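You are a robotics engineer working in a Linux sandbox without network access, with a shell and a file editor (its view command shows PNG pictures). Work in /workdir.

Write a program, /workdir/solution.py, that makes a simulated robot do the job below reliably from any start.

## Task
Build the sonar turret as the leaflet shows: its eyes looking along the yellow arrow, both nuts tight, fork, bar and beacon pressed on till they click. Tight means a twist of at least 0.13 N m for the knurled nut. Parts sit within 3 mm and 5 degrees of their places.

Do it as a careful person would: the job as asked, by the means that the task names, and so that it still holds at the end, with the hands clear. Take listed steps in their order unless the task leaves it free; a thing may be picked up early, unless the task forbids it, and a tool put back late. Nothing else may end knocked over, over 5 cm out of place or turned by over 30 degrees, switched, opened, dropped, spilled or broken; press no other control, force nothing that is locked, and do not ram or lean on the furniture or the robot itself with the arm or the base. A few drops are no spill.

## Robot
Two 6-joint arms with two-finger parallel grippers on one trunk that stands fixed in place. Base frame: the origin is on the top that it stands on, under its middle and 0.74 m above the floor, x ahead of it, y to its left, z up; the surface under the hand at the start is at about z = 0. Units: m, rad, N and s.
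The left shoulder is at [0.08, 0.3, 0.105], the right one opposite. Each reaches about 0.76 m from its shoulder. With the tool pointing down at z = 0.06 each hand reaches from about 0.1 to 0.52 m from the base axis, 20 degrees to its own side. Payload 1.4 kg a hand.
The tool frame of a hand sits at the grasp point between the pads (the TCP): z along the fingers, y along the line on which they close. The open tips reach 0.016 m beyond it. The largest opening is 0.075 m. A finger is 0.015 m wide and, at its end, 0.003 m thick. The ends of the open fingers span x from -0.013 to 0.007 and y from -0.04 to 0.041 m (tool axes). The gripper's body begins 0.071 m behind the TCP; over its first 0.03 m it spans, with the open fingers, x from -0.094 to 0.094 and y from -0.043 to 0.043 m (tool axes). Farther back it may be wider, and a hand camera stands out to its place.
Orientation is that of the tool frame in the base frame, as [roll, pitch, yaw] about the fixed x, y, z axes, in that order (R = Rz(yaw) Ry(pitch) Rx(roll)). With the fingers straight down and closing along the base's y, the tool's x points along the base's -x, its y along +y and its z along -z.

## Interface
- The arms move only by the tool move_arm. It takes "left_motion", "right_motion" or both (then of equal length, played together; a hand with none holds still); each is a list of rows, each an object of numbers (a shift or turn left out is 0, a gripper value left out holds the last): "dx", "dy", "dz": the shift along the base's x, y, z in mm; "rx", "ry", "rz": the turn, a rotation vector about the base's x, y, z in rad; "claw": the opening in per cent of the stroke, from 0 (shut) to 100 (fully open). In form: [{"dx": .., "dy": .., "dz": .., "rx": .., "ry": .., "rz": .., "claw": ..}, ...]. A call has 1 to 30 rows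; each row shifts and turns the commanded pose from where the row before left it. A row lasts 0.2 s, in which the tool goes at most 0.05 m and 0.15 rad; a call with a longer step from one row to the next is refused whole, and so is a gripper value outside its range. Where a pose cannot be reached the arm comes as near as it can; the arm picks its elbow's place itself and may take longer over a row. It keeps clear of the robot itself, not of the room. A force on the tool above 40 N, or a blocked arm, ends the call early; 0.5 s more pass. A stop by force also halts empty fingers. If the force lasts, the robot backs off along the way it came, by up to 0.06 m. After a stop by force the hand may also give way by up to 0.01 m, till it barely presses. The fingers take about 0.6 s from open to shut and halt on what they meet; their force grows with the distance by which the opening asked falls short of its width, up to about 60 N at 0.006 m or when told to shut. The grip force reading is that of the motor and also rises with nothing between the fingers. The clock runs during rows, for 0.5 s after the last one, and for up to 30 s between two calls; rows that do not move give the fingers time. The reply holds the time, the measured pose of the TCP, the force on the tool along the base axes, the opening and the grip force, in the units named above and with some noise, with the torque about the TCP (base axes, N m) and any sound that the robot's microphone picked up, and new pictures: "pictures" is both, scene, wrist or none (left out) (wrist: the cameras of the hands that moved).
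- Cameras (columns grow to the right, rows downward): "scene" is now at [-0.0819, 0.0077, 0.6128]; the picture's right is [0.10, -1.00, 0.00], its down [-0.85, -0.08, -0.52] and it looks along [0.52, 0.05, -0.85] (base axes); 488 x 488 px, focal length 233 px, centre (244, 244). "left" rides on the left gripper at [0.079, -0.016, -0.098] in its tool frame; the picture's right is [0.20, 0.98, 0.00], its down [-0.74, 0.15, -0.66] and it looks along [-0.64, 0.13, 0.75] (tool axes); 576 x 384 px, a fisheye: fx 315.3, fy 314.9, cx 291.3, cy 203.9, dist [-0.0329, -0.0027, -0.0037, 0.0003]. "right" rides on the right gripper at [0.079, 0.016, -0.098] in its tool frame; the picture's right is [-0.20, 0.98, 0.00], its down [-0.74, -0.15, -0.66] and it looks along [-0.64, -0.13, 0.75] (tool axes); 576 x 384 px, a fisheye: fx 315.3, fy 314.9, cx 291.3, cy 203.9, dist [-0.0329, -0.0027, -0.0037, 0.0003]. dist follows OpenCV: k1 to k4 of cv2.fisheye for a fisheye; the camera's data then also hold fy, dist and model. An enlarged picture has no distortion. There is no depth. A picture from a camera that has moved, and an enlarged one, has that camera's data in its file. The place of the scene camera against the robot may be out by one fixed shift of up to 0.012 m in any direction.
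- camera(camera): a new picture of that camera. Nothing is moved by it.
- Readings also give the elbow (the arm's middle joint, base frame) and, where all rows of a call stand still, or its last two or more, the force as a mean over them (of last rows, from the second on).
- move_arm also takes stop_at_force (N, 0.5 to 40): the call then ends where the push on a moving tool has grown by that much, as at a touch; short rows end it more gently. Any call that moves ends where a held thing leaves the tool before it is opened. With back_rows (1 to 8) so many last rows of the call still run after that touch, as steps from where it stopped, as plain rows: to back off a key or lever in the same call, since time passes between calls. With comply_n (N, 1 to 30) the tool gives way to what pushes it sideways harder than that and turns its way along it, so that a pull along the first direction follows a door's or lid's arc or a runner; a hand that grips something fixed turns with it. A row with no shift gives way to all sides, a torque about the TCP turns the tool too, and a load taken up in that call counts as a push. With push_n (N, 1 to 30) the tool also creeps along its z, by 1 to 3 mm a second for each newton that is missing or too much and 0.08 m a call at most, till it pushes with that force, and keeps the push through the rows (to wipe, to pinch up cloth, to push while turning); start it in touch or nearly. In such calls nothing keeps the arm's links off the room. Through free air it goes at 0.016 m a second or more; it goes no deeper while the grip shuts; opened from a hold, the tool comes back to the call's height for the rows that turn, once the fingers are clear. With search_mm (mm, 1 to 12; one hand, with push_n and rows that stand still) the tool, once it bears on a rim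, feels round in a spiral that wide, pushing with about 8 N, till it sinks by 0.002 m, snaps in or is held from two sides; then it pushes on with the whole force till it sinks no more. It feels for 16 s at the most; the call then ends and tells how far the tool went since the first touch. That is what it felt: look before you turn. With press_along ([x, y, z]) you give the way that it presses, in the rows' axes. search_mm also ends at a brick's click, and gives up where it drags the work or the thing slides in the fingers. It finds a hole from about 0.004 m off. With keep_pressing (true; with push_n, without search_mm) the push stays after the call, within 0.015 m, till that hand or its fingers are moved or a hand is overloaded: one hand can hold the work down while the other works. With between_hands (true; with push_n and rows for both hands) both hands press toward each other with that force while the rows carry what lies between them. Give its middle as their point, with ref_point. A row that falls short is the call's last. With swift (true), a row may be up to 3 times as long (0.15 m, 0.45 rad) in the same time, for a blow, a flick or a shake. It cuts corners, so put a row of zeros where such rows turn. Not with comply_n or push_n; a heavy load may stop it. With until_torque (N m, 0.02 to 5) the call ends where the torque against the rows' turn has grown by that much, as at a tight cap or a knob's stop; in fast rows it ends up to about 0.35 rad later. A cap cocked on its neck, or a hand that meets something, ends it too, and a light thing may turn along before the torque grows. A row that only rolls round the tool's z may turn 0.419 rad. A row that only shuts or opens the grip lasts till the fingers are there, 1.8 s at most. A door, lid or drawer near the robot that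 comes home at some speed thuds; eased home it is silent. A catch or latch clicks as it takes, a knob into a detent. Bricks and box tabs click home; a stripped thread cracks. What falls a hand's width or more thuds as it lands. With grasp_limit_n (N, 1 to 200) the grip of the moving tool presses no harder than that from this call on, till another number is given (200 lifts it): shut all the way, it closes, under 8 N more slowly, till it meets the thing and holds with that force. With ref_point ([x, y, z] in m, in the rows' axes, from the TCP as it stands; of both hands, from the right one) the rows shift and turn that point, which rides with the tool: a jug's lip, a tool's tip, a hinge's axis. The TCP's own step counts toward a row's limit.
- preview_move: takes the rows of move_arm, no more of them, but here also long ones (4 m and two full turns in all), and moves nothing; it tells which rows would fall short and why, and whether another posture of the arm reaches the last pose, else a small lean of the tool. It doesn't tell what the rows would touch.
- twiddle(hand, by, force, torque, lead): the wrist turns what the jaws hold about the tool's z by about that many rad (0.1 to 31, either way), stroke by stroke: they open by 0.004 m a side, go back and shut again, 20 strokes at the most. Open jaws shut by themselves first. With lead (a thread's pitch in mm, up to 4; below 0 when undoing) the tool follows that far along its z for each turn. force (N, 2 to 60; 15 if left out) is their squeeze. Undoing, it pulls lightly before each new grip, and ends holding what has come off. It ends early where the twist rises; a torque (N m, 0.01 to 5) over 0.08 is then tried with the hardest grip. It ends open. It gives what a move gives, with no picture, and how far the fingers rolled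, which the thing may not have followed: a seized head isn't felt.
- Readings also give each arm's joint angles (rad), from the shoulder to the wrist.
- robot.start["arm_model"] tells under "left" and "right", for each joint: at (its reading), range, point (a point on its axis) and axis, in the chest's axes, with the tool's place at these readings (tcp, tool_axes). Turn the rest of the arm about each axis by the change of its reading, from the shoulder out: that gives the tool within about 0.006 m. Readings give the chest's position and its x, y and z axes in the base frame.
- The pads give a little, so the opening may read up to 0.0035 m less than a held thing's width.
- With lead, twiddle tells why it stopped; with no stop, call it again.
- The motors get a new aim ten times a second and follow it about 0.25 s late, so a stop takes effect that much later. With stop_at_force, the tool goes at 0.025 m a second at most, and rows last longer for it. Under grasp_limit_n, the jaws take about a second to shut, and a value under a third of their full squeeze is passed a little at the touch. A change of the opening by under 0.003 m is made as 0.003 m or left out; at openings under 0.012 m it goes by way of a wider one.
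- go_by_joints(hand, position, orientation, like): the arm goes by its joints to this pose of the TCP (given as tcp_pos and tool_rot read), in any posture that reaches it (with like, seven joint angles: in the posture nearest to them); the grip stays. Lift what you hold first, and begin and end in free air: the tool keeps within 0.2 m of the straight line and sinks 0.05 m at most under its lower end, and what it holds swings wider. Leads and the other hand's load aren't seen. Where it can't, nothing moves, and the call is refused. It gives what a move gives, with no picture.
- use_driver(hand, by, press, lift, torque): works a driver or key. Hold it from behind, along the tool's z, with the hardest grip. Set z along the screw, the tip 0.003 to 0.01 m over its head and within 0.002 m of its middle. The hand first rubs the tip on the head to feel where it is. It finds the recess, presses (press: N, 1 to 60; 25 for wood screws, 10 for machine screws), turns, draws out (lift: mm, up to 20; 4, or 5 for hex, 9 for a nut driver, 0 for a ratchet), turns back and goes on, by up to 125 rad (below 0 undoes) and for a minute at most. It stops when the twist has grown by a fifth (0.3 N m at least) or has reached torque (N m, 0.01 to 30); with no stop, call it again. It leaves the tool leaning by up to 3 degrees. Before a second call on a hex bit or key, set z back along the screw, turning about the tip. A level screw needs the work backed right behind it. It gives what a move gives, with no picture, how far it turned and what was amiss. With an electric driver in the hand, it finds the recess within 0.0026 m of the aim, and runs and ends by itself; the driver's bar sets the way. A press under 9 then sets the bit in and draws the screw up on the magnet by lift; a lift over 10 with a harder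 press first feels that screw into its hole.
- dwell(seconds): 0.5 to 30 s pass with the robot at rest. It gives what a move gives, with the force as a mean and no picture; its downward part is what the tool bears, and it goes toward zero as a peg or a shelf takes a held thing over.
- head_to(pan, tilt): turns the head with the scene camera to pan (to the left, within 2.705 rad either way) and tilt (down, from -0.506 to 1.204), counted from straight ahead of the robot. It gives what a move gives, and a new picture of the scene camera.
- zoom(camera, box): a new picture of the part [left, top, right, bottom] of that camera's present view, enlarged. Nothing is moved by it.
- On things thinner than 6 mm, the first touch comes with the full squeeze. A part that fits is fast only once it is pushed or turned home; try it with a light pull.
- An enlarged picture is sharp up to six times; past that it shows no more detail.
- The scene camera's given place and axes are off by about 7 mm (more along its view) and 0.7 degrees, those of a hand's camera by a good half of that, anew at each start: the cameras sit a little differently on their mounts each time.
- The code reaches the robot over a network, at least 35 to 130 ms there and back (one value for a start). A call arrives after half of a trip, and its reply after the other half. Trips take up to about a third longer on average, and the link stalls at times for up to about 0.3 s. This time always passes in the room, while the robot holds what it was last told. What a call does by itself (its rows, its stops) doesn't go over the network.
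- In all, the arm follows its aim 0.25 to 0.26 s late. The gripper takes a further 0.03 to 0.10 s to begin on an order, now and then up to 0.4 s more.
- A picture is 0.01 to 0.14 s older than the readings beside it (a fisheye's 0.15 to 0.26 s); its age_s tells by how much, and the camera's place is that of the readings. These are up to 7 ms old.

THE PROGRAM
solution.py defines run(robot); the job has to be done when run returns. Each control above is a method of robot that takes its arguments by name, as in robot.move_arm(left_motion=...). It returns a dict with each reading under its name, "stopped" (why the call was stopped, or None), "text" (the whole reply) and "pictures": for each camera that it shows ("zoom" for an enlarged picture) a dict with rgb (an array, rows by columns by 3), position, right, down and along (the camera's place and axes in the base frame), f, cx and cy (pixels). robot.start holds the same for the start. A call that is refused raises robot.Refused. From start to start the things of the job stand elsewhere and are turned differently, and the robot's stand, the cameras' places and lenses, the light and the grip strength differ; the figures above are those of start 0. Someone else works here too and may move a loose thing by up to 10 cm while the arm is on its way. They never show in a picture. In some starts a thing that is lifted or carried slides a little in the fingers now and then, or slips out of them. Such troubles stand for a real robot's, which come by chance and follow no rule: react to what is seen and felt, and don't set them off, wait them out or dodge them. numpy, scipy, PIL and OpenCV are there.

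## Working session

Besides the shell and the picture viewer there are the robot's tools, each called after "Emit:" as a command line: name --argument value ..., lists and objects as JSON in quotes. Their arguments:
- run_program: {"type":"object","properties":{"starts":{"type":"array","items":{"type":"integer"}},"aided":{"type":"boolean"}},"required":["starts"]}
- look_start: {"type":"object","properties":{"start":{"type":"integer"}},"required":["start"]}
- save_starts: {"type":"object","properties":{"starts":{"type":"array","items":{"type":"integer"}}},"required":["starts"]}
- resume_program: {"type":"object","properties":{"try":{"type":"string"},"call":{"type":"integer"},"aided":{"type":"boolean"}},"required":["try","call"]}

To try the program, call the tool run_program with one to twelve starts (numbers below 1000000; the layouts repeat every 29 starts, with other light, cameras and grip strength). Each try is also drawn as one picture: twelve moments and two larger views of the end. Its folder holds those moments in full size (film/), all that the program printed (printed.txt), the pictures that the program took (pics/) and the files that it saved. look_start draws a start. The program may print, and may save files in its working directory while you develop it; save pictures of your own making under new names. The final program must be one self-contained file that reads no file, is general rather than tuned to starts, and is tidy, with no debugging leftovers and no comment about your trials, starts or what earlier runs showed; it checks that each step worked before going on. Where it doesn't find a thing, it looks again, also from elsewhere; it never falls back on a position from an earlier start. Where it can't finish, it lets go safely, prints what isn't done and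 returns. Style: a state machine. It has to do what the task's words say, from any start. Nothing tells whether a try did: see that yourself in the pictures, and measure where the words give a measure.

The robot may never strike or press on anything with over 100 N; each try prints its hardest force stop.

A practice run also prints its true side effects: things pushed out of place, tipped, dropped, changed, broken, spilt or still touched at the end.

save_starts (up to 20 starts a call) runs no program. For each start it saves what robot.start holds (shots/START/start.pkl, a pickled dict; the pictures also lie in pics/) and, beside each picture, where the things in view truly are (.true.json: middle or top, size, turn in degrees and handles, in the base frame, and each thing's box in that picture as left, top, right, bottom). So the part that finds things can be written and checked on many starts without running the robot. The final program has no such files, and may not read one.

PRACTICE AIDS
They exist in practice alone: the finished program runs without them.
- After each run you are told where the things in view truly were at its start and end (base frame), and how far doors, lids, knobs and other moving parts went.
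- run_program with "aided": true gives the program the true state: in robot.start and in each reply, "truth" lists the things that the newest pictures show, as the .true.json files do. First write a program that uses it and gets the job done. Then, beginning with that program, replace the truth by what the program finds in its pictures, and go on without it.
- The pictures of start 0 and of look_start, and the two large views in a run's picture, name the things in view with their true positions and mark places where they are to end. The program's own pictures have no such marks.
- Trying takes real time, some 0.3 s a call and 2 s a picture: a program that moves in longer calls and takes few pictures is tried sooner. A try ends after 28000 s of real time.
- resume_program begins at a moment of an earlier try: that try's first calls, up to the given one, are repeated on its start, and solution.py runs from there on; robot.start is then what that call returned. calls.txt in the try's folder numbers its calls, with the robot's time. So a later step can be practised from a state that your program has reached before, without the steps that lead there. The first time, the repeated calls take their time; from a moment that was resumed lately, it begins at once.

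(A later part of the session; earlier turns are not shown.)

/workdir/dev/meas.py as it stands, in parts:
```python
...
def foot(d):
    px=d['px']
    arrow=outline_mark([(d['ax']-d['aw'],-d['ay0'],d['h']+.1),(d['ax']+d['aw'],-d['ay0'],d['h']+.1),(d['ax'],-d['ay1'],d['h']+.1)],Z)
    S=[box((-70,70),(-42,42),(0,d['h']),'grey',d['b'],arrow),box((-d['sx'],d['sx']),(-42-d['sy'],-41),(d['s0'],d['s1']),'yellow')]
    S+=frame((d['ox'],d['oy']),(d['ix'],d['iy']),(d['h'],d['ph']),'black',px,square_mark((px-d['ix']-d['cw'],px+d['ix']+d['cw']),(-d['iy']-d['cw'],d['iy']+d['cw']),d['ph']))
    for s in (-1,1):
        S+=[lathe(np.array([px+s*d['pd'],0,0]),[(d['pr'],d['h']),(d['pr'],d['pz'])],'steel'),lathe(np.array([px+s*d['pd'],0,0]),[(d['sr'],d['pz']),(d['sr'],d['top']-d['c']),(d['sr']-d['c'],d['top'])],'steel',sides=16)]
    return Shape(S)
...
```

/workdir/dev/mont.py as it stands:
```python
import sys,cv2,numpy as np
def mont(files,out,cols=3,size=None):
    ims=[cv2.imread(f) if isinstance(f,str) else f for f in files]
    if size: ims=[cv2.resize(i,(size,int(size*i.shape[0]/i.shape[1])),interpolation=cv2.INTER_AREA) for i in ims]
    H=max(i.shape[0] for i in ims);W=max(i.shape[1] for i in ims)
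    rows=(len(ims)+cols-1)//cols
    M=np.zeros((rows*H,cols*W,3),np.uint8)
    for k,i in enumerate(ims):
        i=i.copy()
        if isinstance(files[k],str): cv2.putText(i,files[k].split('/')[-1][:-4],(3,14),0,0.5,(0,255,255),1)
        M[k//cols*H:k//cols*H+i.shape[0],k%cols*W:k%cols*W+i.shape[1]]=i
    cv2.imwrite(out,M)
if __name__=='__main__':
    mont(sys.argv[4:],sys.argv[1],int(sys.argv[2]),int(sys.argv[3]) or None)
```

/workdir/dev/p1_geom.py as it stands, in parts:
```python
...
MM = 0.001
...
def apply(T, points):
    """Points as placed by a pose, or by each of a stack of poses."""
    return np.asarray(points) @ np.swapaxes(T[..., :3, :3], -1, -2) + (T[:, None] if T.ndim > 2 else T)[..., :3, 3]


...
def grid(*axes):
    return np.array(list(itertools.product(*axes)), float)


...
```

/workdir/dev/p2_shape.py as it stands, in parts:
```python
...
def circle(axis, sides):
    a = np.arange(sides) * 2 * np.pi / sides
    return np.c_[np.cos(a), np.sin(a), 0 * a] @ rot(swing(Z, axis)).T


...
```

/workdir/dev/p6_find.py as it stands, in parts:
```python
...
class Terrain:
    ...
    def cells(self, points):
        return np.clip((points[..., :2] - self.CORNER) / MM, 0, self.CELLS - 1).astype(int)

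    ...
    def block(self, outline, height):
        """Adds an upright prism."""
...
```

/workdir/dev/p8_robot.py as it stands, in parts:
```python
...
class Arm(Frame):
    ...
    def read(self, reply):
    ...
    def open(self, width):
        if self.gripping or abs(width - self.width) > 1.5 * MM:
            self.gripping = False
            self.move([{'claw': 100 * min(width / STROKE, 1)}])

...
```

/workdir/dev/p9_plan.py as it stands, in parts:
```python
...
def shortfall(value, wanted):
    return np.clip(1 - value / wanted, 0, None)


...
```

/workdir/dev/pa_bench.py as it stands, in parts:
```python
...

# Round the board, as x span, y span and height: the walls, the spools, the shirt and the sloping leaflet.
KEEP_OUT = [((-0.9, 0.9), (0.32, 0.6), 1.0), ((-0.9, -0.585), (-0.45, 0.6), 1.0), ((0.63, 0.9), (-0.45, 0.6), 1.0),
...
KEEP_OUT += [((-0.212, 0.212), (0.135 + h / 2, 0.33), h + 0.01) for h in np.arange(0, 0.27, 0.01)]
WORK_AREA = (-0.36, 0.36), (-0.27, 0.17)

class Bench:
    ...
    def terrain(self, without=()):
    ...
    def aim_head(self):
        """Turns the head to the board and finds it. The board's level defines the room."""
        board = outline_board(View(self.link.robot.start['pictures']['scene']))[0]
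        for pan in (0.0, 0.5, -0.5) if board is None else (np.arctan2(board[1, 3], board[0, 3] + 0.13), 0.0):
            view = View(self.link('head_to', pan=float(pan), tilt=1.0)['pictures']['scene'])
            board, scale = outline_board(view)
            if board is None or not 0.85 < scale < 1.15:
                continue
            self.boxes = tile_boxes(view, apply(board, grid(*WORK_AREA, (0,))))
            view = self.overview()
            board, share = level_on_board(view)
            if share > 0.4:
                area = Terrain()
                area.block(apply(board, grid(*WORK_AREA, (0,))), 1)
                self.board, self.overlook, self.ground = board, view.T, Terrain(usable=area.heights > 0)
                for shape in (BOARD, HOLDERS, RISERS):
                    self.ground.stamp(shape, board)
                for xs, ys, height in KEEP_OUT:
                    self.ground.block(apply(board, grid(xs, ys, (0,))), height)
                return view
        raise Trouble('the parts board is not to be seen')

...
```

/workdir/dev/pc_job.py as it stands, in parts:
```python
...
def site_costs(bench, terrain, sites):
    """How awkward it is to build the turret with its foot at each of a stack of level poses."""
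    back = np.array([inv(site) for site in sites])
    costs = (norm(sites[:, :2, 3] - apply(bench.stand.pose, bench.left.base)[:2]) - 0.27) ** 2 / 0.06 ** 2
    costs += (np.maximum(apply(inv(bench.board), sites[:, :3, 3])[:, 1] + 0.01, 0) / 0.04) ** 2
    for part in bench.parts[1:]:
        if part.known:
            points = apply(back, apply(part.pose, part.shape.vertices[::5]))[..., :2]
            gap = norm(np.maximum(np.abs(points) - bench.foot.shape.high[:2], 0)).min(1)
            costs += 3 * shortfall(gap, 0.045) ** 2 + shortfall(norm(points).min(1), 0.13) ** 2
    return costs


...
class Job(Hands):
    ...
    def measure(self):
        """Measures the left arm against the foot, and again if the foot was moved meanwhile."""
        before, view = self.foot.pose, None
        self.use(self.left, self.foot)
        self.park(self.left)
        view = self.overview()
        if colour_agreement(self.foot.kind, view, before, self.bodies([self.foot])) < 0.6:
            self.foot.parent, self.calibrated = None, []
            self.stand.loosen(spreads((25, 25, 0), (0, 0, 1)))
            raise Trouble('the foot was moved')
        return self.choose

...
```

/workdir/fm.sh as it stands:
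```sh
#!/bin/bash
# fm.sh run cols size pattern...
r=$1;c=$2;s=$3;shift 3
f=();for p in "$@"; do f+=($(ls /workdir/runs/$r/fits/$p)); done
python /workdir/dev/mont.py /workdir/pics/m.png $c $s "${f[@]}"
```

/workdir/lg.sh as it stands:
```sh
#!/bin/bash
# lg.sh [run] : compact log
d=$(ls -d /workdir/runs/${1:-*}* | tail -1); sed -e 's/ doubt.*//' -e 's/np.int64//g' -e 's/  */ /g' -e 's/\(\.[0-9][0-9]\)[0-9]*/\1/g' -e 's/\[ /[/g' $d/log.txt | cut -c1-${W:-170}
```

```bash
cd /workdir; python - <<'E'
import re
p='dev/pa_bench.py';s=open(p).read()
old=s[s.index("# Round the board, as x span"):s.index("WORK_AREA =")]
new='''# Round the board, as outlines and heights: the walls, the spools, the sloping leaflet and the heaped shirt.
KEEP_OUT = [(grid(xs, ys, (0,)), height) for xs, ys, height in (
    ((-0.9, 0.9), (0.32, 0.6), 1.0), ((-0.9, -0.585), (-0.45, 0.6), 1.0), ((0.63, 0.9), (-0.45, 0.6), 1.0),
    ((0.54, 0.65), (-0.45, 0.32), 0.15),
    *(((-0.212, 0.212), (0.135 + h / 2, 0.33), h + 0.01) for h in np.arange(0, 0.27, 0.01)))]
KEEP_OUT += [(at(-0.5, -0.015) + radius * circle(Z, 16), height) for radius, height in ((0.16, 0.07), (0.125, 0.135))]
'''
s=s.replace(old,new)
s=s.replace('''                for xs, ys, height in KEEP_OUT:
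                    self.ground.block(apply(board, grid(xs, ys, (0,))), height)
''','''                for outline, height in KEEP_OUT:
                    self.ground.block(apply(board, outline), height)
''')
open(p,'w').write(s)
p='dev/pc_job.py';s=open(p).read()
s=s.replace('''    for part in bench.parts[1:]:
        if part.known:
            points''','''    from_tall = MM * cv2.distanceTransform((terrain.heights < 0.09).astype(np.uint8), cv2.DIST_L2, 5)
    costs += 20 * shortfall(from_tall[tuple(terrain.cells(sites[:, :3, 3]).T)], 0.19) ** 2
    for part in bench.parts[1:]:
        if part.known:
            points''')
s=s.replace("before, view = self.foot.pose, None","before = self.foot.pose")
open(p,'w').write(s)
E
grep -n "def circle" -A6 dev/p1_geom.py
```

```text
(no output)
```

Emit:
run_program --starts '[0,1,4,8]'

```text
start 0: the program ran to its end; ended at 934 s after 567 calls; force stops 0; side effects: none; picture: runs/046_start0/film.png
truly, at the start (base frame, m): turret foot middle [0.309, 0.108, 0.041], turned -135.0 degrees; blue pan servo middle [0.407, 0.284, 0.034], turned -52.0 degrees; clamp plate middle [0.458, 0.186, 0.025], turned -135.0 degrees; sonar sensor middle [0.219, 0.067, 0.019], turned 166.0 degrees; knurled nut middle [0.53, 0.24, 0.017], turned 31.0 degrees; knurled nut middle [0.447, 0.11, 0.017], turned 5.0 degrees; sensor fork middle [0.277, 0.212, 0.016], turned -152.0 degrees; top bar middle [0.267, -0.132, 0.019], turned -144.0 degrees; red beacon middle [0.198, 0.228, 0.009], turned -177.0 degrees; turret parts board middle [0.341, 0.077, 0.013], turned -135.0 degrees; leaflet middle [0.504, -0.087, 0.133], turned -135.0 degrees; teal club t-shirt middle [0.695, 0.439, 0.043], its own corners (two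 of the hem, then the upper outer ends) [[0.779, 0.532, 0.009], [0.692, 0.413, 0.002], [0.69, 0.582, 0.003], [0.797, 0.453, 0.001]], the middle of its top edge [0.583, 0.367, 0.011], 13% lying open
truly, at the end (base frame, m): turret foot middle [0.318, 0.372, 0.03], turned -135.0 degrees; blue pan servo middle [0.325, 0.38, 0.038], turned -135.0 degrees; clamp plate middle [0.326, 0.38, 0.046], turned -136.0 degrees; sonar sensor middle [0.315, 0.376, 0.082], turned -135.0 degrees; knurled nut middle [0.297, 0.351, 0.054], turned -39.0 degrees; knurled nut middle [0.354, 0.408, 0.054], turned 7.0 degrees; sensor fork middle [0.318, 0.373, 0.078], turned 45.0 degrees; top bar middle [0.318, 0.373, 0.105], turned 45.0 degrees; red beacon middle [0.318, 0.373, 0.122], turned -11.0 degrees; leaflet middle [0.504, -0.087, 0.133], turned -135.0 degrees; turret parts board middle [0.341, 0.077, 0.013], turned -135.0 degrees
insert: the servo is not seen in the fingers
deliver: the left arm was stopped: stopped in row 6 (left hand): the held thing left the tool; the commanded pose is now the measured one
the first nut withstood 0.32 N m
the second nut withstood 0.33 N m
The turret is built.

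start 1: the program ran to its end; ended at 793 s after 473 calls; force stops 0; side effects: none; picture: runs/046_start1/film.png
truly, at the start (base frame, m): turret foot middle [0.309, 0.108, 0.041], turned -135.0 degrees; blue pan servo middle [0.467, 0.104, 0.034], turned -116.0 degrees; clamp plate middle [0.458, 0.186, 0.025], turned -135.0 degrees; sonar sensor middle [0.227, -0.108, 0.022], turned -130.0 degrees; knurled nut middle [0.261, 0.273, 0.006], turned 81.0 degrees; sensor fork middle [0.382, -0.022, 0.018], turned -139.0 degrees; top bar middle [0.246, 0.165, 0.019], turned -148.0 degrees; red beacon middle [0.288, -0.097, 0.02], turned -56.0 degrees; turret parts board middle [0.341, 0.077, 0.013], turned -135.0 degrees; leaflet middle [0.504, -0.087, 0.133], turned -135.0 degrees; teal club t-shirt middle [0.695, 0.439, 0.043], its own corners (two of the hem, then the upper outer ends) [[0.779, 0.532, 0.009], [0.692, 0.413, 0.002], [0.69, 0.582, 0.003], [0.797, 0.453, 0.001]], the middle of its top edge [0.583, 0.367, 0.011], 13% lying open
truly, at the end (base frame, m): turret foot middle [0.3, 0.112, 0.041], turned -132.0 degrees; blue pan servo middle [0.306, 0.12, 0.049], turned -132.0 degrees; clamp plate middle [0.307, 0.12, 0.057], turned -132.0 degrees; sonar sensor middle [0.227, -0.108, 0.022], turned -131.0 degrees; knurled nut middle [0.333, 0.149, 0.065], turned 79.0 degrees; knurled nut middle [0.28, 0.09, 0.065], turned 109.0 degrees; sensor fork middle [0.381, -0.022, 0.018], turned -139.0 degrees; top bar middle [0.246, 0.166, 0.019], turned -148.0 degrees; red beacon middle [0.288, -0.096, 0.02], turned -59.0 degrees; leaflet middle [0.504, -0.087, 0.133], turned -135.0 degrees; turret parts board middle [0.341, 0.077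, 0.013], turned -135.0 degrees
fasten: the left arm was stopped: stopped in row 14 (left hand): the held thing left the tool; the commanded pose is now the measured one
the first nut withstood 0.27 N m
fasten: the left arm was stopped: stopped in row 11 (left hand): the held thing left the tool; the commanded pose is now the measured one
fasten: the left arm was stopped: stopped in row 12 (left hand): the held thing left the tool; the commanded pose is now the measured one
fasten: the left arm was stopped: stopped in row 12 (left hand): the held thing left the tool; the commanded pose is now the measured one
fasten: the left arm was stopped: stopped in row 11 (left hand): the held thing left the tool; the commanded pose is now the measured one
fasten: the left arm was stopped: stopped in row 11 (left hand): the held thing left the tool; the commanded pose is now the measured one
fasten: the left arm was stopped: stopped in row 12 (left hand): the held thing left the tool; the commanded pose is now the measured one
fasten: the left arm was stopped: stopped in row 11 (left hand): the held thing left the tool; the commanded pose is now the measured one
fasten: the left arm was stopped: stopped in row 11 (left hand): the held thing left the tool; the commanded pose is now the measured one
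fasten: the left arm was stopped: stopped in row 11 (left hand): the held thing left the tool; the commanded pose is now the measured one
Not done: the second nut, the fork, the sensor, the bar, the beacon.

start 4: the program ran to its end; ended at 1021 s after 618 calls; force stops 0; side effects: none; picture: runs/046_start4/film.png
truly, at the start (base frame, m): turret foot middle [0.249, 0.181, 0.037], turned -50.0 degrees; blue pan servo middle [0.281, -0.011, 0.034], turned 44.0 degrees; clamp plate middle [0.456, 0.177, 0.025], turned -135.0 degrees; sonar sensor middle [0.294, 0.245, 0.008], turned -74.0 degrees; knurled nut middle [0.461, 0.252, 0.017], turned 111.0 degrees; sensor fork middle [0.109, -0.039, 0.018], turned -27.0 degrees; top bar middle [0.305, -0.115, 0.019], turned 45.0 degrees; red beacon middle [0.181, -0.168, 0.009], turned 46.0 degrees; turret parts board middle [0.338, 0.068, 0.013], turned -135.0 degrees; leaflet middle [0.501, -0.096, 0.133], turned -135.0 degrees; teal club t-shirt middle [0.695, 0.439, 0.043], its own corners (two of the hem, then the upper outer ends) [[0.779, 0.532, 0.009], [0.692, 0.413, 0.002], [0.69, 0.582, 0.003], [0.797, 0.453, 0.001]], the middle of its top edge [0.583, 0.367, 0.011], 13% lying open
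truly, at the end (base frame, m): turret foot middle [0.347, 0.388, 0.03], turned 46.0 degrees; blue pan servo middle [0.34, 0.381, 0.038], turned 46.0 degrees; clamp plate middle [0.34, 0.381, 0.046], turned -134.0 degrees; sonar sensor middle [0.35, 0.384, 0.082], turned 46.0 degrees; knurled nut middle [0.368, 0.409, 0.054], turned 170.0 degrees; knurled nut middle [0.312, 0.352, 0.054], turned 138.0 degrees; sensor fork middle [0.347, 0.388, 0.078], turned 46.0 degrees; top bar middle [0.347, 0.388, 0.105], turned -134.0 degrees; red beacon middle [0.347, 0.388, 0.122], turned 72.0 degrees; leaflet middle [0.501, -0.096, 0.133], turned -135.0 degrees; turret parts board middle [0.338, 0.068, 0.013], turned -135.0 degrees
fasten: the left arm was stopped: stopped in row 14 (left hand): the held thing left the tool; the commanded pose is now the measured one
the first nut withstood 0.30 N m
the second nut withstood 0.26 N m
fetch: the left fingers closed to 0 mm, not 18 mm
fetch: the left fingers closed to 0 mm, not 18 mm
fetch: the left arm fell short
fetch: the left arm fell short
fetch: the left arm fell short
fetch: the left arm fell short
fetch: the left arm fell short
fetch: the left arm fell short
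The turret is built.

start 8: the program ran to its end; ended at 1142 s after 666 calls; force stops 0; side effects: none; picture: runs/046_start8/film.png
truly, at the start (base frame, m): turret foot middle [0.319, 0.194, 0.041], turned 148.0 degrees; blue pan servo middle [0.311, 0.03, 0.034], turned 21.0 degrees; clamp plate middle [0.463, 0.236, 0.025], turned -135.0 degrees; sonar sensor middle [0.314, 0.309, 0.008], turned -87.0 degrees; knurled nut middle [0.471, 0.14, 0.017], turned -106.0 degrees; knurled nut middle [0.21, 0.176, 0.017], turned -29.0 degrees; sensor fork middle [0.285, -0.054, 0.018], turned -17.0 degrees; top bar middle [0.098, 0.157, 0.008], turned 59.0 degrees; red beacon middle [0.119, -0.08, 0.009], turned -99.0 degrees; turret parts board middle [0.346, 0.126, 0.013], turned -135.0 degrees; leaflet middle [0.51, -0.037, 0.133], turned -135.0 degrees; teal club t-shirt middle [0.66, 0.474, 0.043], its own corners (two of the hem, then the upper outer ends) [[0.743, 0.567, 0.009], [0.657, 0.449, 0.002], [0.654, 0.618, 0.003], [0.762, 0.488, 0.001]], the middle of its top edge [0.548, 0.403, 0.011], 13% lying open
truly, at the end (base frame, m): turret foot middle [0.318, 0.194, 0.041], turned 147.0 degrees; blue pan servo middle [0.327, 0.189, 0.049], turned 147.0 degrees; clamp plate middle [0.327, 0.188, 0.057], turned 147.0 degrees; sonar sensor middle [0.321, 0.198, 0.093], turned 147.0 degrees; knurled nut middle [0.36, 0.167, 0.065], turned 133.0 degrees; knurled nut middle [0.293, 0.211, 0.065], turned -54.0 degrees; sensor fork middle [0.318, 0.194, 0.089], turned 147.0 degrees; top bar middle [0.318, 0.194, 0.116], turned -33.0 degrees; red beacon middle [0.318, 0.194, 0.133], turned -7.0 degrees; leaflet middle [0.51, -0.037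, 0.133], turned -135.0 degrees
the first nut withstood 0.30 N m
fasten: the left arm was stopped: stopped in row 15 (left hand): the held thing left the tool; the commanded pose is now the measured one
fasten: the left arm was stopped: stopped in row 14 (left hand): the held thing left the tool; the commanded pose is now the measured one
the second nut withstood 0.35 N m
fetch: the left fingers closed to 0 mm, not 62 mm
fetch: the left fingers closed to 0 mm, not 62 mm
fetch: the left fingers closed to 1 mm, not 62 mm
fetch: the left fingers closed to 0 mm, not 62 mm
fetch: the left fingers closed to 0 mm, not 16 mm
The turret is built.
```

```bash
cd /workdir; W=150 ./lg.sh 046_start1 | grep -v 'see ' | sed -n '/fetch the first nut/,$p' | head -130
```

```text
[101] == fetch the first nut t=113 cpu=17
[101] plan 1.20 left (4, 42) toolz [0.47 -0.49 -0.73] stops 0
[104] identify nut True [653. 176. -0.] up[0. -0. 1.] yaw 0
[111] shut 18.9/19.5
[112] == deliver the first nut t=129 cpu=18
[116] == insert the first nut t=135 cpu=19
[116] offer toolz [0.5 -0.52 -0.69] q [-0.77 -0.45 0.82 0.35 -0.02 0.02]
[118] inspect True [0.01 -0.03 19.52 -0.46 0.35 0. ]
[121] wiggle [0.64 -3.4 4.9 -0.45 -0.05 0. ]
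[122] inspect True [0.18 -1.74 5.68 -0.15 -0.15 0. ]
[125] == fasten the first nut t=149 cpu=20
[126] inspect True [0.14 -0.19 5.32 -0.09 -0.25 0. ]
[130] inspect True [0.09 -0.49 5.48 -0.16 -0.31 0. ]
[133] twist 0.07 roll 0.11
[138] inspect True [0.09 -0.3 5.21 -0.15 -0.22 0. ]
[141] twist 0.08 roll 0.12
[146] inspect True [0.12 -0.22 4.7 -0.22 -0.14 0. ]
[149] twist 0.04 roll 0.12
[154] inspect True [0.13 -0.14 4.18 -0.3 -0.11 0. ]
[158] twist 0.06 roll 0.12
[163] inspect True [0.15 -0.09 3.75 -0.34 -0.05 0. ]
[166] twist 0.01 roll 0.13
[171] inspect True [0.15 -0.06 3.51 -0.43 -0.1 0. ]
[175] twist 0.02 roll 0.12
[180] inspect True [0.2 -0.02 2.91 -0.43 -0.12 0. ]
[183] twist 0.00 roll 0.12
[188] inspect True [0.22 0. 2.55 -0.42 -0.1 0. ]
[191] twist 0.04 roll 0.14
[196] inspect True [0.26 0.03 2.02 -0.43 -0.14 0. ]
[200] twist 0.01 roll 0.13
[205] inspect True [0.28 0.07 1.63 -0.44 -0.13 0. ]
[209] twist 0.01 roll 0.12
[214] inspect True [0.31 0.09 1.16 -0.45 -0.13 0. ]
[218] twist 0.12 roll 0.12
[223] inspect True [0.31 0.12 0.98 -0.38 -0.09 0. ]
[226] twist 0.11 roll 0.11
[231] inspect True [0.33 0.12 0.85 -0.35 -0.1 0. ]
[234] move_arm {} stopped in row 14 (left hand): the held thing left the tool; the commanded pose is now the measured one []
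[234] PRINT fasten: the left arm was stopped: stopped in row 14 (left hand): the held thing left the tool; the commanded pose is now the measured one
[234] == recover the first nut t=388 cpu=24
[237] == fasten the first nut t=391 cpu=24
[238] inspect True [0.04 -0.06 0.27 -0.32 -0.06 0. ]
[242] inspect True [0.01 -0. 0.28 -0.29 -0.09 0. ]
[246] twist 0.17 roll 0.10
[247] twist 0.10 roll 0.21
[248] twist 0.27 roll 0.30
[249] twist 0.25 roll 0.39
[250] twist 0.25 roll 0.51
[253] PRINT the first nut withstood 0.27 N m
[254] inspect True [0.08 -0.09 -0.01 -0.05 0.1 0. ]
[254] checkpoint nut
[254] == fetch the second nut t=413 cpu=26
[254] plan 0.33 left (0, 0) toolz [0.03 0.02 -1. ] stops 0
[258] identify nut True [261. 282. 1.] up[0. 0.02 1. ] yaw -0
[258] == fetch the second nut t=420 cpu=27
[258] plan 0.07 left (1, 0) toolz [0. 0.02 -1. ] stops 0
[260] identify nut True [261. 282. 1.] up[-0. 0.02 1. ] yaw -0
[266] shut 18.9/19.5
[267] == deliver the second nut t=430 cpu=28
[270] == insert the second nut t=433 cpu=28
[270] offer toolz [-0. -0.02 -1. ] q [-0.41 0.27 0.05 1.21 -0. -0.88]
[272] inspect True [-0.74 0.13 21.11 0.17 -0.14 0. ]
[275] wiggle [0.37 -0.51 5.93 0.03 -0.23 0. ]
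[276] inspect True [0.93 0.08 5.93 0.03 -0.48 0. ]
[279] == fasten the second nut t=447 cpu=29
[280] inspect True [0.14 -0.02 5.48 -0.1 0.91 0. ]
[284] inspect True [-0.66 0.08 4.48 -0.2 1.03 0. ]
[288] twist 0.05 roll 0.11
[293] inspect True [0.8 -2.91 6.94 0.33 0.34 -0. ]
[297] twist 0.01 roll 0.11
[302] inspect True [0.71 -3.34 6.37 -0.4 0.21 0. ]
[306] twist 0.04 roll 0.12
[311] inspect True [0.75 -3.33 5.99 -0.74 -0.01 0. ]
[315] twist 0.06 roll 0.12
[320] inspect True [0.74 0.31 3.81 -0.66 0.18 0. ]
[323] twist 0.02 roll 0.12
[328] inspect True [0.78 0.53 3.93 -0.53 0.53 0. ]
[331] twist 0.02 roll 0.12
[336] inspect True [0.86 0.56 3.68 -0.7 0.45 0. ]
[339] twist 0.05 roll 0.11
[344] inspect True [0.9 0.67 3.38 -0.53 0.55 0. ]
[348] twist 0.03 roll 0.12
[353] inspect True [0.96 0.7 2.96 -0.5 0.54 0. ]
[356] twist 0.06 roll 0.12
[361] inspect True [0.97 0.69 2.49 -0.52 0.53 0. ]
[364] twist 0.05 roll 0.13
[369] inspect True [1.01 0.71 2.04 -0.51 0.57 0. ]
[372] twist 0.14 roll 0.11
[377] inspect True [1.01 0.65 1.85 -0.47 0.61 0. ]
[380] move_arm {} stopped in row 11 (left hand): the held thing left the tool; the commanded pose is now the measured one []
[380] PRINT fasten: the left arm was stopped: stopped in row 11 (left hand): the held thing left the tool; the commanded pose is now the measured one
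[380] == recover the second nut t=669 cpu=33
[383] == fasten the second nut t=672 cpu=34
[384] inspect True [0.12 -0.01 0.21 -0.47 0.76 0. ]
[387] inspect True [0.25 -0.01 0.19 -0.42 0.81 0. ]
[391] move_arm {} stopped in row 12 (left hand): the held thing left the tool; the commanded pose is now the measured one []
[391] PRINT fasten: the left arm was stopped: stopped in row 12 (left hand): the held thing left the tool; the commanded pose is now the measured one
[391] == recover the second nut t=683 cpu=34
[394] == fasten the second nut t=686 cpu=35
[395] inspect True [0.09 -0.1 0.07 -0.38 0.91 0. ]
[398] inspect True [0.18 -0.13 0.08 -0.34 0.96 0. ]
[402] move_arm {} stopped in row 12 (left hand): the held thing left the tool; the commanded pose is now the measured one []
[402] PRINT fasten: the left arm was stopped: stopped in row 12 (left hand): the held thing left the tool; the commanded pose is now the measured one
[402] == recover the second nut t=698 cpu=35
[405] == fasten the second nut t=702 cpu=36
[406] inspect True [0.2 -0.04 0.08 -0.33 0.95 0. ]
[409] inspect True [0.22 -0.04 0.08 -0.3 1.03 0. ]
[413] move_arm {} stopped in row 11 (left hand): the held thing left the tool; the commanded pose is now the measured one []
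[413] PRINT fasten: the left arm was stopped: stopped in row 11 (left hand): the held thing left the tool; the commanded pose is now the measured one
[413] == recover the second nut t=713 cpu=36
[416] == fasten the second nut t=716 cpu=36
[417] inspect True [0.3 -0.05 0. -0.25 1.06 0. ]
[420] inspect True [0.33 -0.15 0.1 -0.18 1.08 0. ]
[424] move_arm {} stopped in row 11 (left hand): the held thing left the tool; the commanded pose is now the measured one []
[424] PRINT fasten: the left arm was stopped: stopped in row 11 (left hand): the held thing left the tool; the commanded pose is now the measured one
[424] == recover the second nut t=727 cpu=37
[427] == fasten the second nut t=730 cpu=37
[428] inspect True [0.39 -0.14 0.01 -0.19 1.16 0. ]
[431] inspect True [0.33 -0.26 0.23 -0.14 1.16 0. ]
[435] move_arm {} stopped in row 12 (left hand): the held thing left the tool; the commanded pose is now the measured one []
[435] PRINT fasten: the left arm was stopped: stopped in row 12 (left hand): the held thing left the tool; the commanded pose is now the measured one
[435] == recover the second nut t=742 cpu=38
[438] == fasten the second nut t=745 cpu=38
[439] inspect True [0.21 -0.32 0.13 -0.11 1.22 0. ]
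[443] inspect True [0.34 -0.38 0.14 -0.1 1.21 0. ]
[447] move_arm {} stopped in row 11 (left hand): the held thing left the tool; the commanded pose is now the measured one []
[447] PRINT fasten: the left arm was stopped: stopped in row 11 (left hand): the held thing left the tool; the commanded pose is now the measured one
[447] == recover the second nut t=757 cpu=39
[450] == fasten the second nut t=760 cpu=39
[451] inspect True [0.23 -0.36 0.14 -0.14 1.25 0. ]
```

```bash
cd /workdir; W=150 ./lg.sh 046_start0 | sed -n '/deliver the servo/,/fetch the plate/p' | tail -60;  W=150 ./lg.sh 046_start0 | grep -v 'see ' | sed -n '/fetch the fork/,$p' | grep -v inspect
```

```text
[62] == deliver the servo t=77 cpu=11
[63] see servo 0.77 e [0.56 -0.6 -0.07 -0.15 0. 0.14]
[65] see foot 0.86 e [-1.39 -0.44 0.07 -0.12 0.29 -0.03]
[65] == insert the servo t=81 cpu=12
[65] offer toolz [-0.17 -0.18 -0.97] q [0.39 0.4 0. 1.39 -0.09 -0.27]
[67] see foot 0.85 e [-0.66 0.99 -0.13 0.35 0.26 0.15]
[67] see servo 0.38 e [-1.86 -1.97 -0.97 1.16 -1.19 0.17]
[67] inspect False [-1.87 3.16 35.02 1.02 0.39 0.18]
[67] PRINT insert: the servo is not seen in the fingers
[67] == recover the servo t=82 cpu=12
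[69] == deliver the servo t=84 cpu=12
[70] see servo 0.30 e [-1.56 -2.53 -0.67 2.16 -0.63 -0.12]
[71] see servo 0.58 e [-0.51 -1.56 -7.05 7.9 -5.68 -0.66]
[71] == put_back the servo t=84 cpu=13
[71] set_down servo [80. 82. 4.] up[0. -0. 1.] yaw 165 toolz [-0.25 0.07 -0.97]
[78] see servo 0.92 e [-11.21 2.36 1.72 -1.31 0.45 0.58]
[78] identify servo True [72. 82. 4.] up[0. 0.02 1. ] yaw 166
[78] == fetch the servo t=97 cpu=14
[78] plan 0.06 left (1, 0) toolz [-0.01 -0.02 -1. ] stops 0
[82] see servo 0.87 e [-0.57 -0.85 0.36 -0.18 0.34 0.17]
[82] identify servo True [72. 82. 4.] up[0.01 0.02 1. ] yaw 166
[85] see servo 0.87 e [0.16 -0.42 0.17 0.02 0.17 0.08]
[88] shut 19.5/20.0
[89] == deliver the servo t=108 cpu=14
[90] see servo 0.84 e [0.36 -0.17 0.4 -0. 0.07 0.49]
[92] see foot 0.89 e [-0.12 0.43 -1.22 -0.37 0.2 0.03]
[92] == insert the servo t=113 cpu=15
[92] offer toolz [-0. 0.01 -1. ] q [0.34 0.16 0.24 1.15 0.02 -0.34]
[94] see foot 0.90 e [0.4 0.44 0.55 -0.11 -0.19 0.14]
[94] see servo 0.89 e [-0.04 0.05 -1.61 1.72 -1.56 -0.18]
[94] inspect True [-0.66 0.69 28.07 -0.14 2.05 -0.3 ]
[97] wiggle [0.77 0.42 12.44 0.2 -0.4 0.28]
[98] see foot 0.90 e [0.13 -0.25 0.12 0.11 -0.02 -0.11]
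[98] see servo 0.88 e [0.14 0.3 -0.53 0.12 -0.07 0.06]
[98] inspect True [0.58 0.1 12.18 0.18 -0.38 0.38]
[99] wiggle [-0.26 0.62 0.78 0.14 -0.3 0.38]
[102] == fasten the servo t=129 cpu=15
[103] see foot 0.90 e [-0.21 -0.18 0.14 -0.03 -0. 0.01]
[103] see servo 0.88 e [0.36 -0.12 0.66 0.13 -0.1 0.3 ]
[103] inspect True [-0.26 0.31 0.59 -0.02 0.16 0.3 ]
[104] see foot 0.90 e [0. -0.02 0.04 0.01 -0.01 0.01]
[104] see servo 0.90 e [0.33 -0.17 0.67 0.13 -0.08 0.3 ]
[104] inspect True [-0.37 0.26 0.1 -0.02 0.08 0.3 ]
[104] checkpoint plate
[104] == fetch the plate t=129 cpu=16
[416] == fetch the fork t=711 cpu=38
[416] plan 2.36 left (6, 9) toolz [0.41 -0.63 -0.66] stops 0
[419] identify fork True [283. 193. 25.] up[-0.1 0.9 -0.42] yaw -152
[424] shut 57.1/57.8
[425] == deliver the fork t=723 cpu=39
[429] == insert the fork t=732 cpu=39
[429] offer toolz [0.65 -0.64 -0.41] q [1. 0.22 0.75 1.05 -1.1 -0.95]
[434] wiggle [-0.71 -1.09 1.93 0.22 -0.2 -0.13]
[438] == fasten the fork t=746 cpu=40
[447] press 9 [-1.33 0.5 -0.18] [0.05, -1.12, 9.39]
[448] move_arm {} None ['heard: snap']
[448] press 16 [-1.53 0.32 -1.78] [0.62, -0.13, 15.37]
[451] checkpoint sensor
[451] == fetch the sensor t=767 cpu=41
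[451] plan 5.55 left (1, 7) toolz [-0.12 -0.53 -0.84] stops 108
[454] identify sensor True [213. 54. 25.] up[0. 1. 0.] yaw 169
[460] shut 45.2/46.0
[461] == deliver the sensor t=780 cpu=43
[462] set_down sensor [236. 91. 11.] up[0. 0.39 0.92] yaw -60 toolz [-0.44 -0.26 -0.86]
[469] identify sensor True [236. 91. 12.] up[-0.01 0.38 0.93] yaw -60
[469] == fetch the sensor t=792 cpu=44
[469] plan 1.11 left (3, 47) toolz [0.42 0.25 -0.87] stops 0
[473] identify sensor True [236. 90. 12.] up[-0. 0.38 0.93] yaw -60
[478] shut 45.2/46.0
[479] == deliver the sensor t=804 cpu=45
[482] == insert the sensor t=809 cpu=46
[482] offer toolz [0.09 -0.09 -0.99] q [0.18 0. 0.15 1.33 -0.09 1.06]
[487] wiggle [0.87 0.62 24.46 0.39 -0.32 0.17]
[489] wiggle [-0.15 -0.12 17.16 0.43 0.23 -0.07]
[492] == fasten the sensor t=826 cpu=46
[494] checkpoint bar
[494] == fetch the bar t=826 cpu=47
[494] plan 1.15 left (2, 46) toolz [-0.19 -0.16 -0.97] stops 0
[497] identify bar True [265. -133. 13.] up[-0.02 -0.01 1. ] yaw 35
[503] shut 14.9/16.0
[504] == deliver the bar t=839 cpu=48
[507] == insert the bar t=846 cpu=48
[507] offer toolz [0.17 0.2 -0.96] q [0.24 -0.1 0.31 1.11 0.15 -0.42]
[512] wiggle [3.68 -0.24 5.58 0.05 -0.39 -0.11]
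[519] wiggle [1.75 -0.37 0.57 -0.11 0.1 0.22]
[523] == fasten the bar t=871 cpu=49
[530] press 9 [-2.06 -2.2 -0.05] [0.16, 0.22, 8.27]
[531] press 16 [-2.45 -2.02 -0.92] [0.21, 0.33, 14.47]
[532] move_arm {} None ['heard: snap']
[532] press 21 [-2.76 -1.72 -2.62] [0.22, -0.62, 18.76]
[535] checkpoint beacon
[535] == fetch the beacon t=887 cpu=50
[535] plan 1.28 left (2, 38) toolz [-0.12 0.33 -0.94] stops 0
[538] identify beacon True [189. 243. 9.] up[-0.05 1. -0.08] yaw 19
[543] shut 16.5/17.5
[544] == deliver the beacon t=898 cpu=51
[547] == insert the beacon t=903 cpu=52
[547] offer toolz [0.96 0.06 -0.27] q [0.52 -1.07 1.21 0.13 -0.44 0.26]
[551] wiggle [-0.67 -0.18 0.17 0.1 0.09 -0. ]
[555] == fasten the beacon t=916 cpu=52
[562] press 9 [-1.08 0.07 0.28] [0.91, -0.05, 9.99]
[563] move_arm {} None ['heard: snap']
[563] press 16 [-0.98 -0.13 -1.51] [-0.36, -0.11, 15.16]
[566] == finish None t=930 cpu=53
[567] PRINT The turret is built.
[567] END 934.1
```

```bash
cd /workdir; W=150 ./lg.sh 046_start0 | sed -n '/== fetch the servo/,/deliver the servo/p' | head -20; ./fm.sh 046_start0 3 420 'fits/0[5-7]*servo*'; ls runs/046_start0/fits | sed -n 10,40p | tr '\n' ' '
```

```text
[51] == fetch the servo t=63 cpu=11
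[51] plan 2.09 left (1, 2) toolz [0.15 -0.21 -0.97] stops 0
[54] see servo 0.85 e [-1. -0.97 0.08 0.25 -0.49 -0.1 ]
[54] identify servo True [404. 284. 11.] up[0. -0. 1.] yaw -52
[57] see servo 0.83 e [-0.17 1.66 -0.14 0.02 0.06 0.08]
[61] shut 19.5/20.0
[62] == deliver the servo t=77 cpu=11
[78] == fetch the servo t=97 cpu=14
[78] plan 0.06 left (1, 0) toolz [-0.01 -0.02 -1. ] stops 0
[82] see servo 0.87 e [-0.57 -0.85 0.36 -0.18 0.34 0.17]
[82] identify servo True [72. 82. 4.] up[0.01 0.02 1. ] yaw 166
[85] see servo 0.87 e [0.16 -0.42 0.17 0.02 0.17 0.08]
[88] shut 19.5/20.0
[89] == deliver the servo t=108 cpu=14
043_0foot.jpg 051_1foot.jpg 054_2servo.jpg 057_3servo.jpg 063_4servo.jpg 065_5foot.jpg 067_6foot.jpg 067_7servo.jpg 070_8servo.jpg 071_9servo.jpg 078_0servo.jpg 082_1servo.jpg 085_2servo.jpg 090_3servo.jpg 092_4foot.jpg 094_5foot.jpg 094_6servo.jpg 098_7foot.jpg 098_8servo.jpg 103_0servo.jpg 103_9foot.jpg 104_1foot.jpg 104_2servo.jpg 107_3plate.jpg 110_4plate.jpg 115_5plate.jpg 117_6servo.jpg 117_7foot.jpg 119_0plate.jpg 119_8servo.jpg 119_9foot.jpg ls: cannot access '/workdir/runs/046_start0/fits/fits/0[5-7]*servo*': No such file or directory
Traceback (most recent call last):
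  File "/workdir/dev/mont.py", line 14, in <module>
    mont(sys.argv[4:],sys.argv[1],int(sys.argv[2]),int(sys.argv[3]) or None)
    ~~~~^^^^^^^^^^^^^^^^^^^^^^^^^^^^^^^^^^^^^^^^^^^^^^^^^^^^^^^^^^^^^^^^^^^^
  File "/workdir/dev/mont.py", line 5, in mont
    H=max(i.shape[0] for i in ims);W=max(i.shape[1] for i in ims)
ValueError: max() iterable argument is empty
```

View /workdir/pics/m.png

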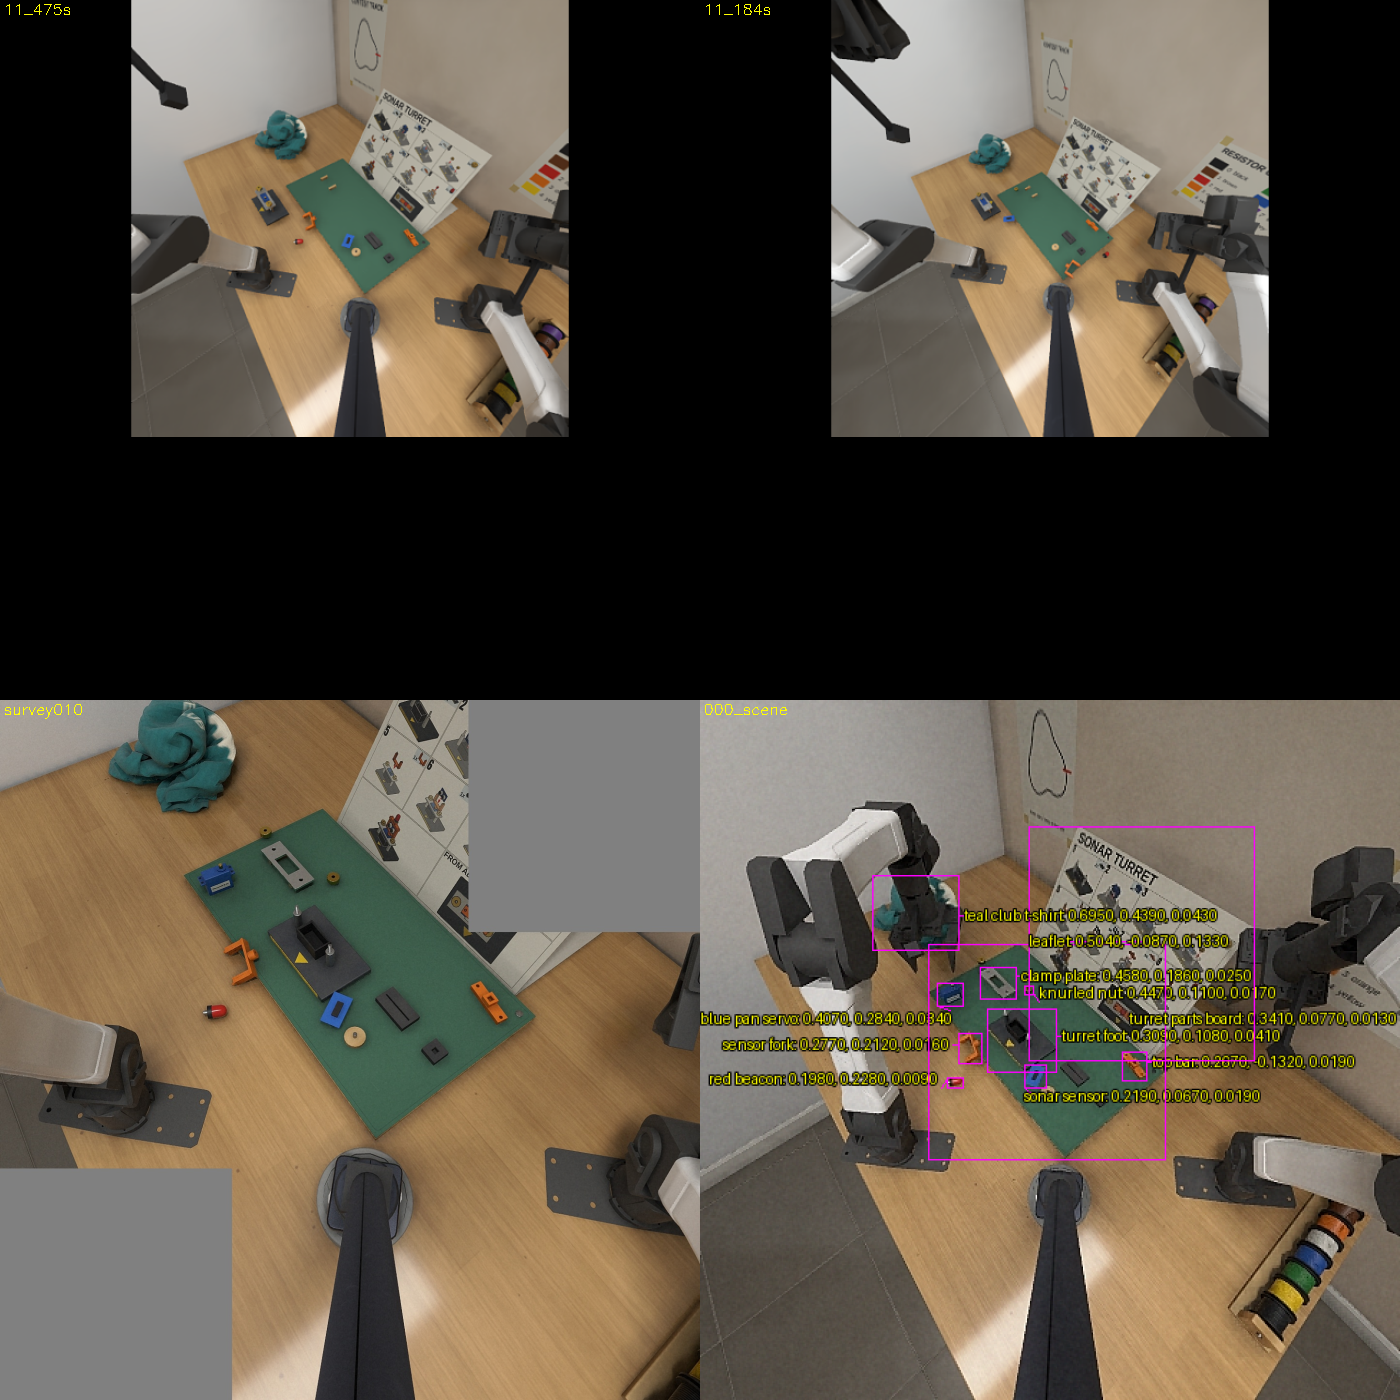

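```bash
cd /workdir; rm pics/m.png; ./fm.sh 046_start0 4 380 '0[67]*servo*'; grep -n "held thing" runs/046_start0/log.txt; grep -n -i "held\|left the" runs/046_start0/calls.txt | head; cat runs/046_start0/printed.txt
```

```text
124:[145] move_arm {} stopped in row 6 (left hand): the held thing left the tool; the commanded pose is now the measured one []
125:[145] PRINT deliver: the left arm was stopped: stopped in row 6 (left hand): the held thing left the tool; the commanded pose is now the measured one
insert: the servo is not seen in the fingers
deliver: the left arm was stopped: stopped in row 6 (left hand): the held thing left the tool; the commanded pose is now the measured one
the first nut withstood 0.32 N m
the second nut withstood 0.33 N m
The turret is built.
```

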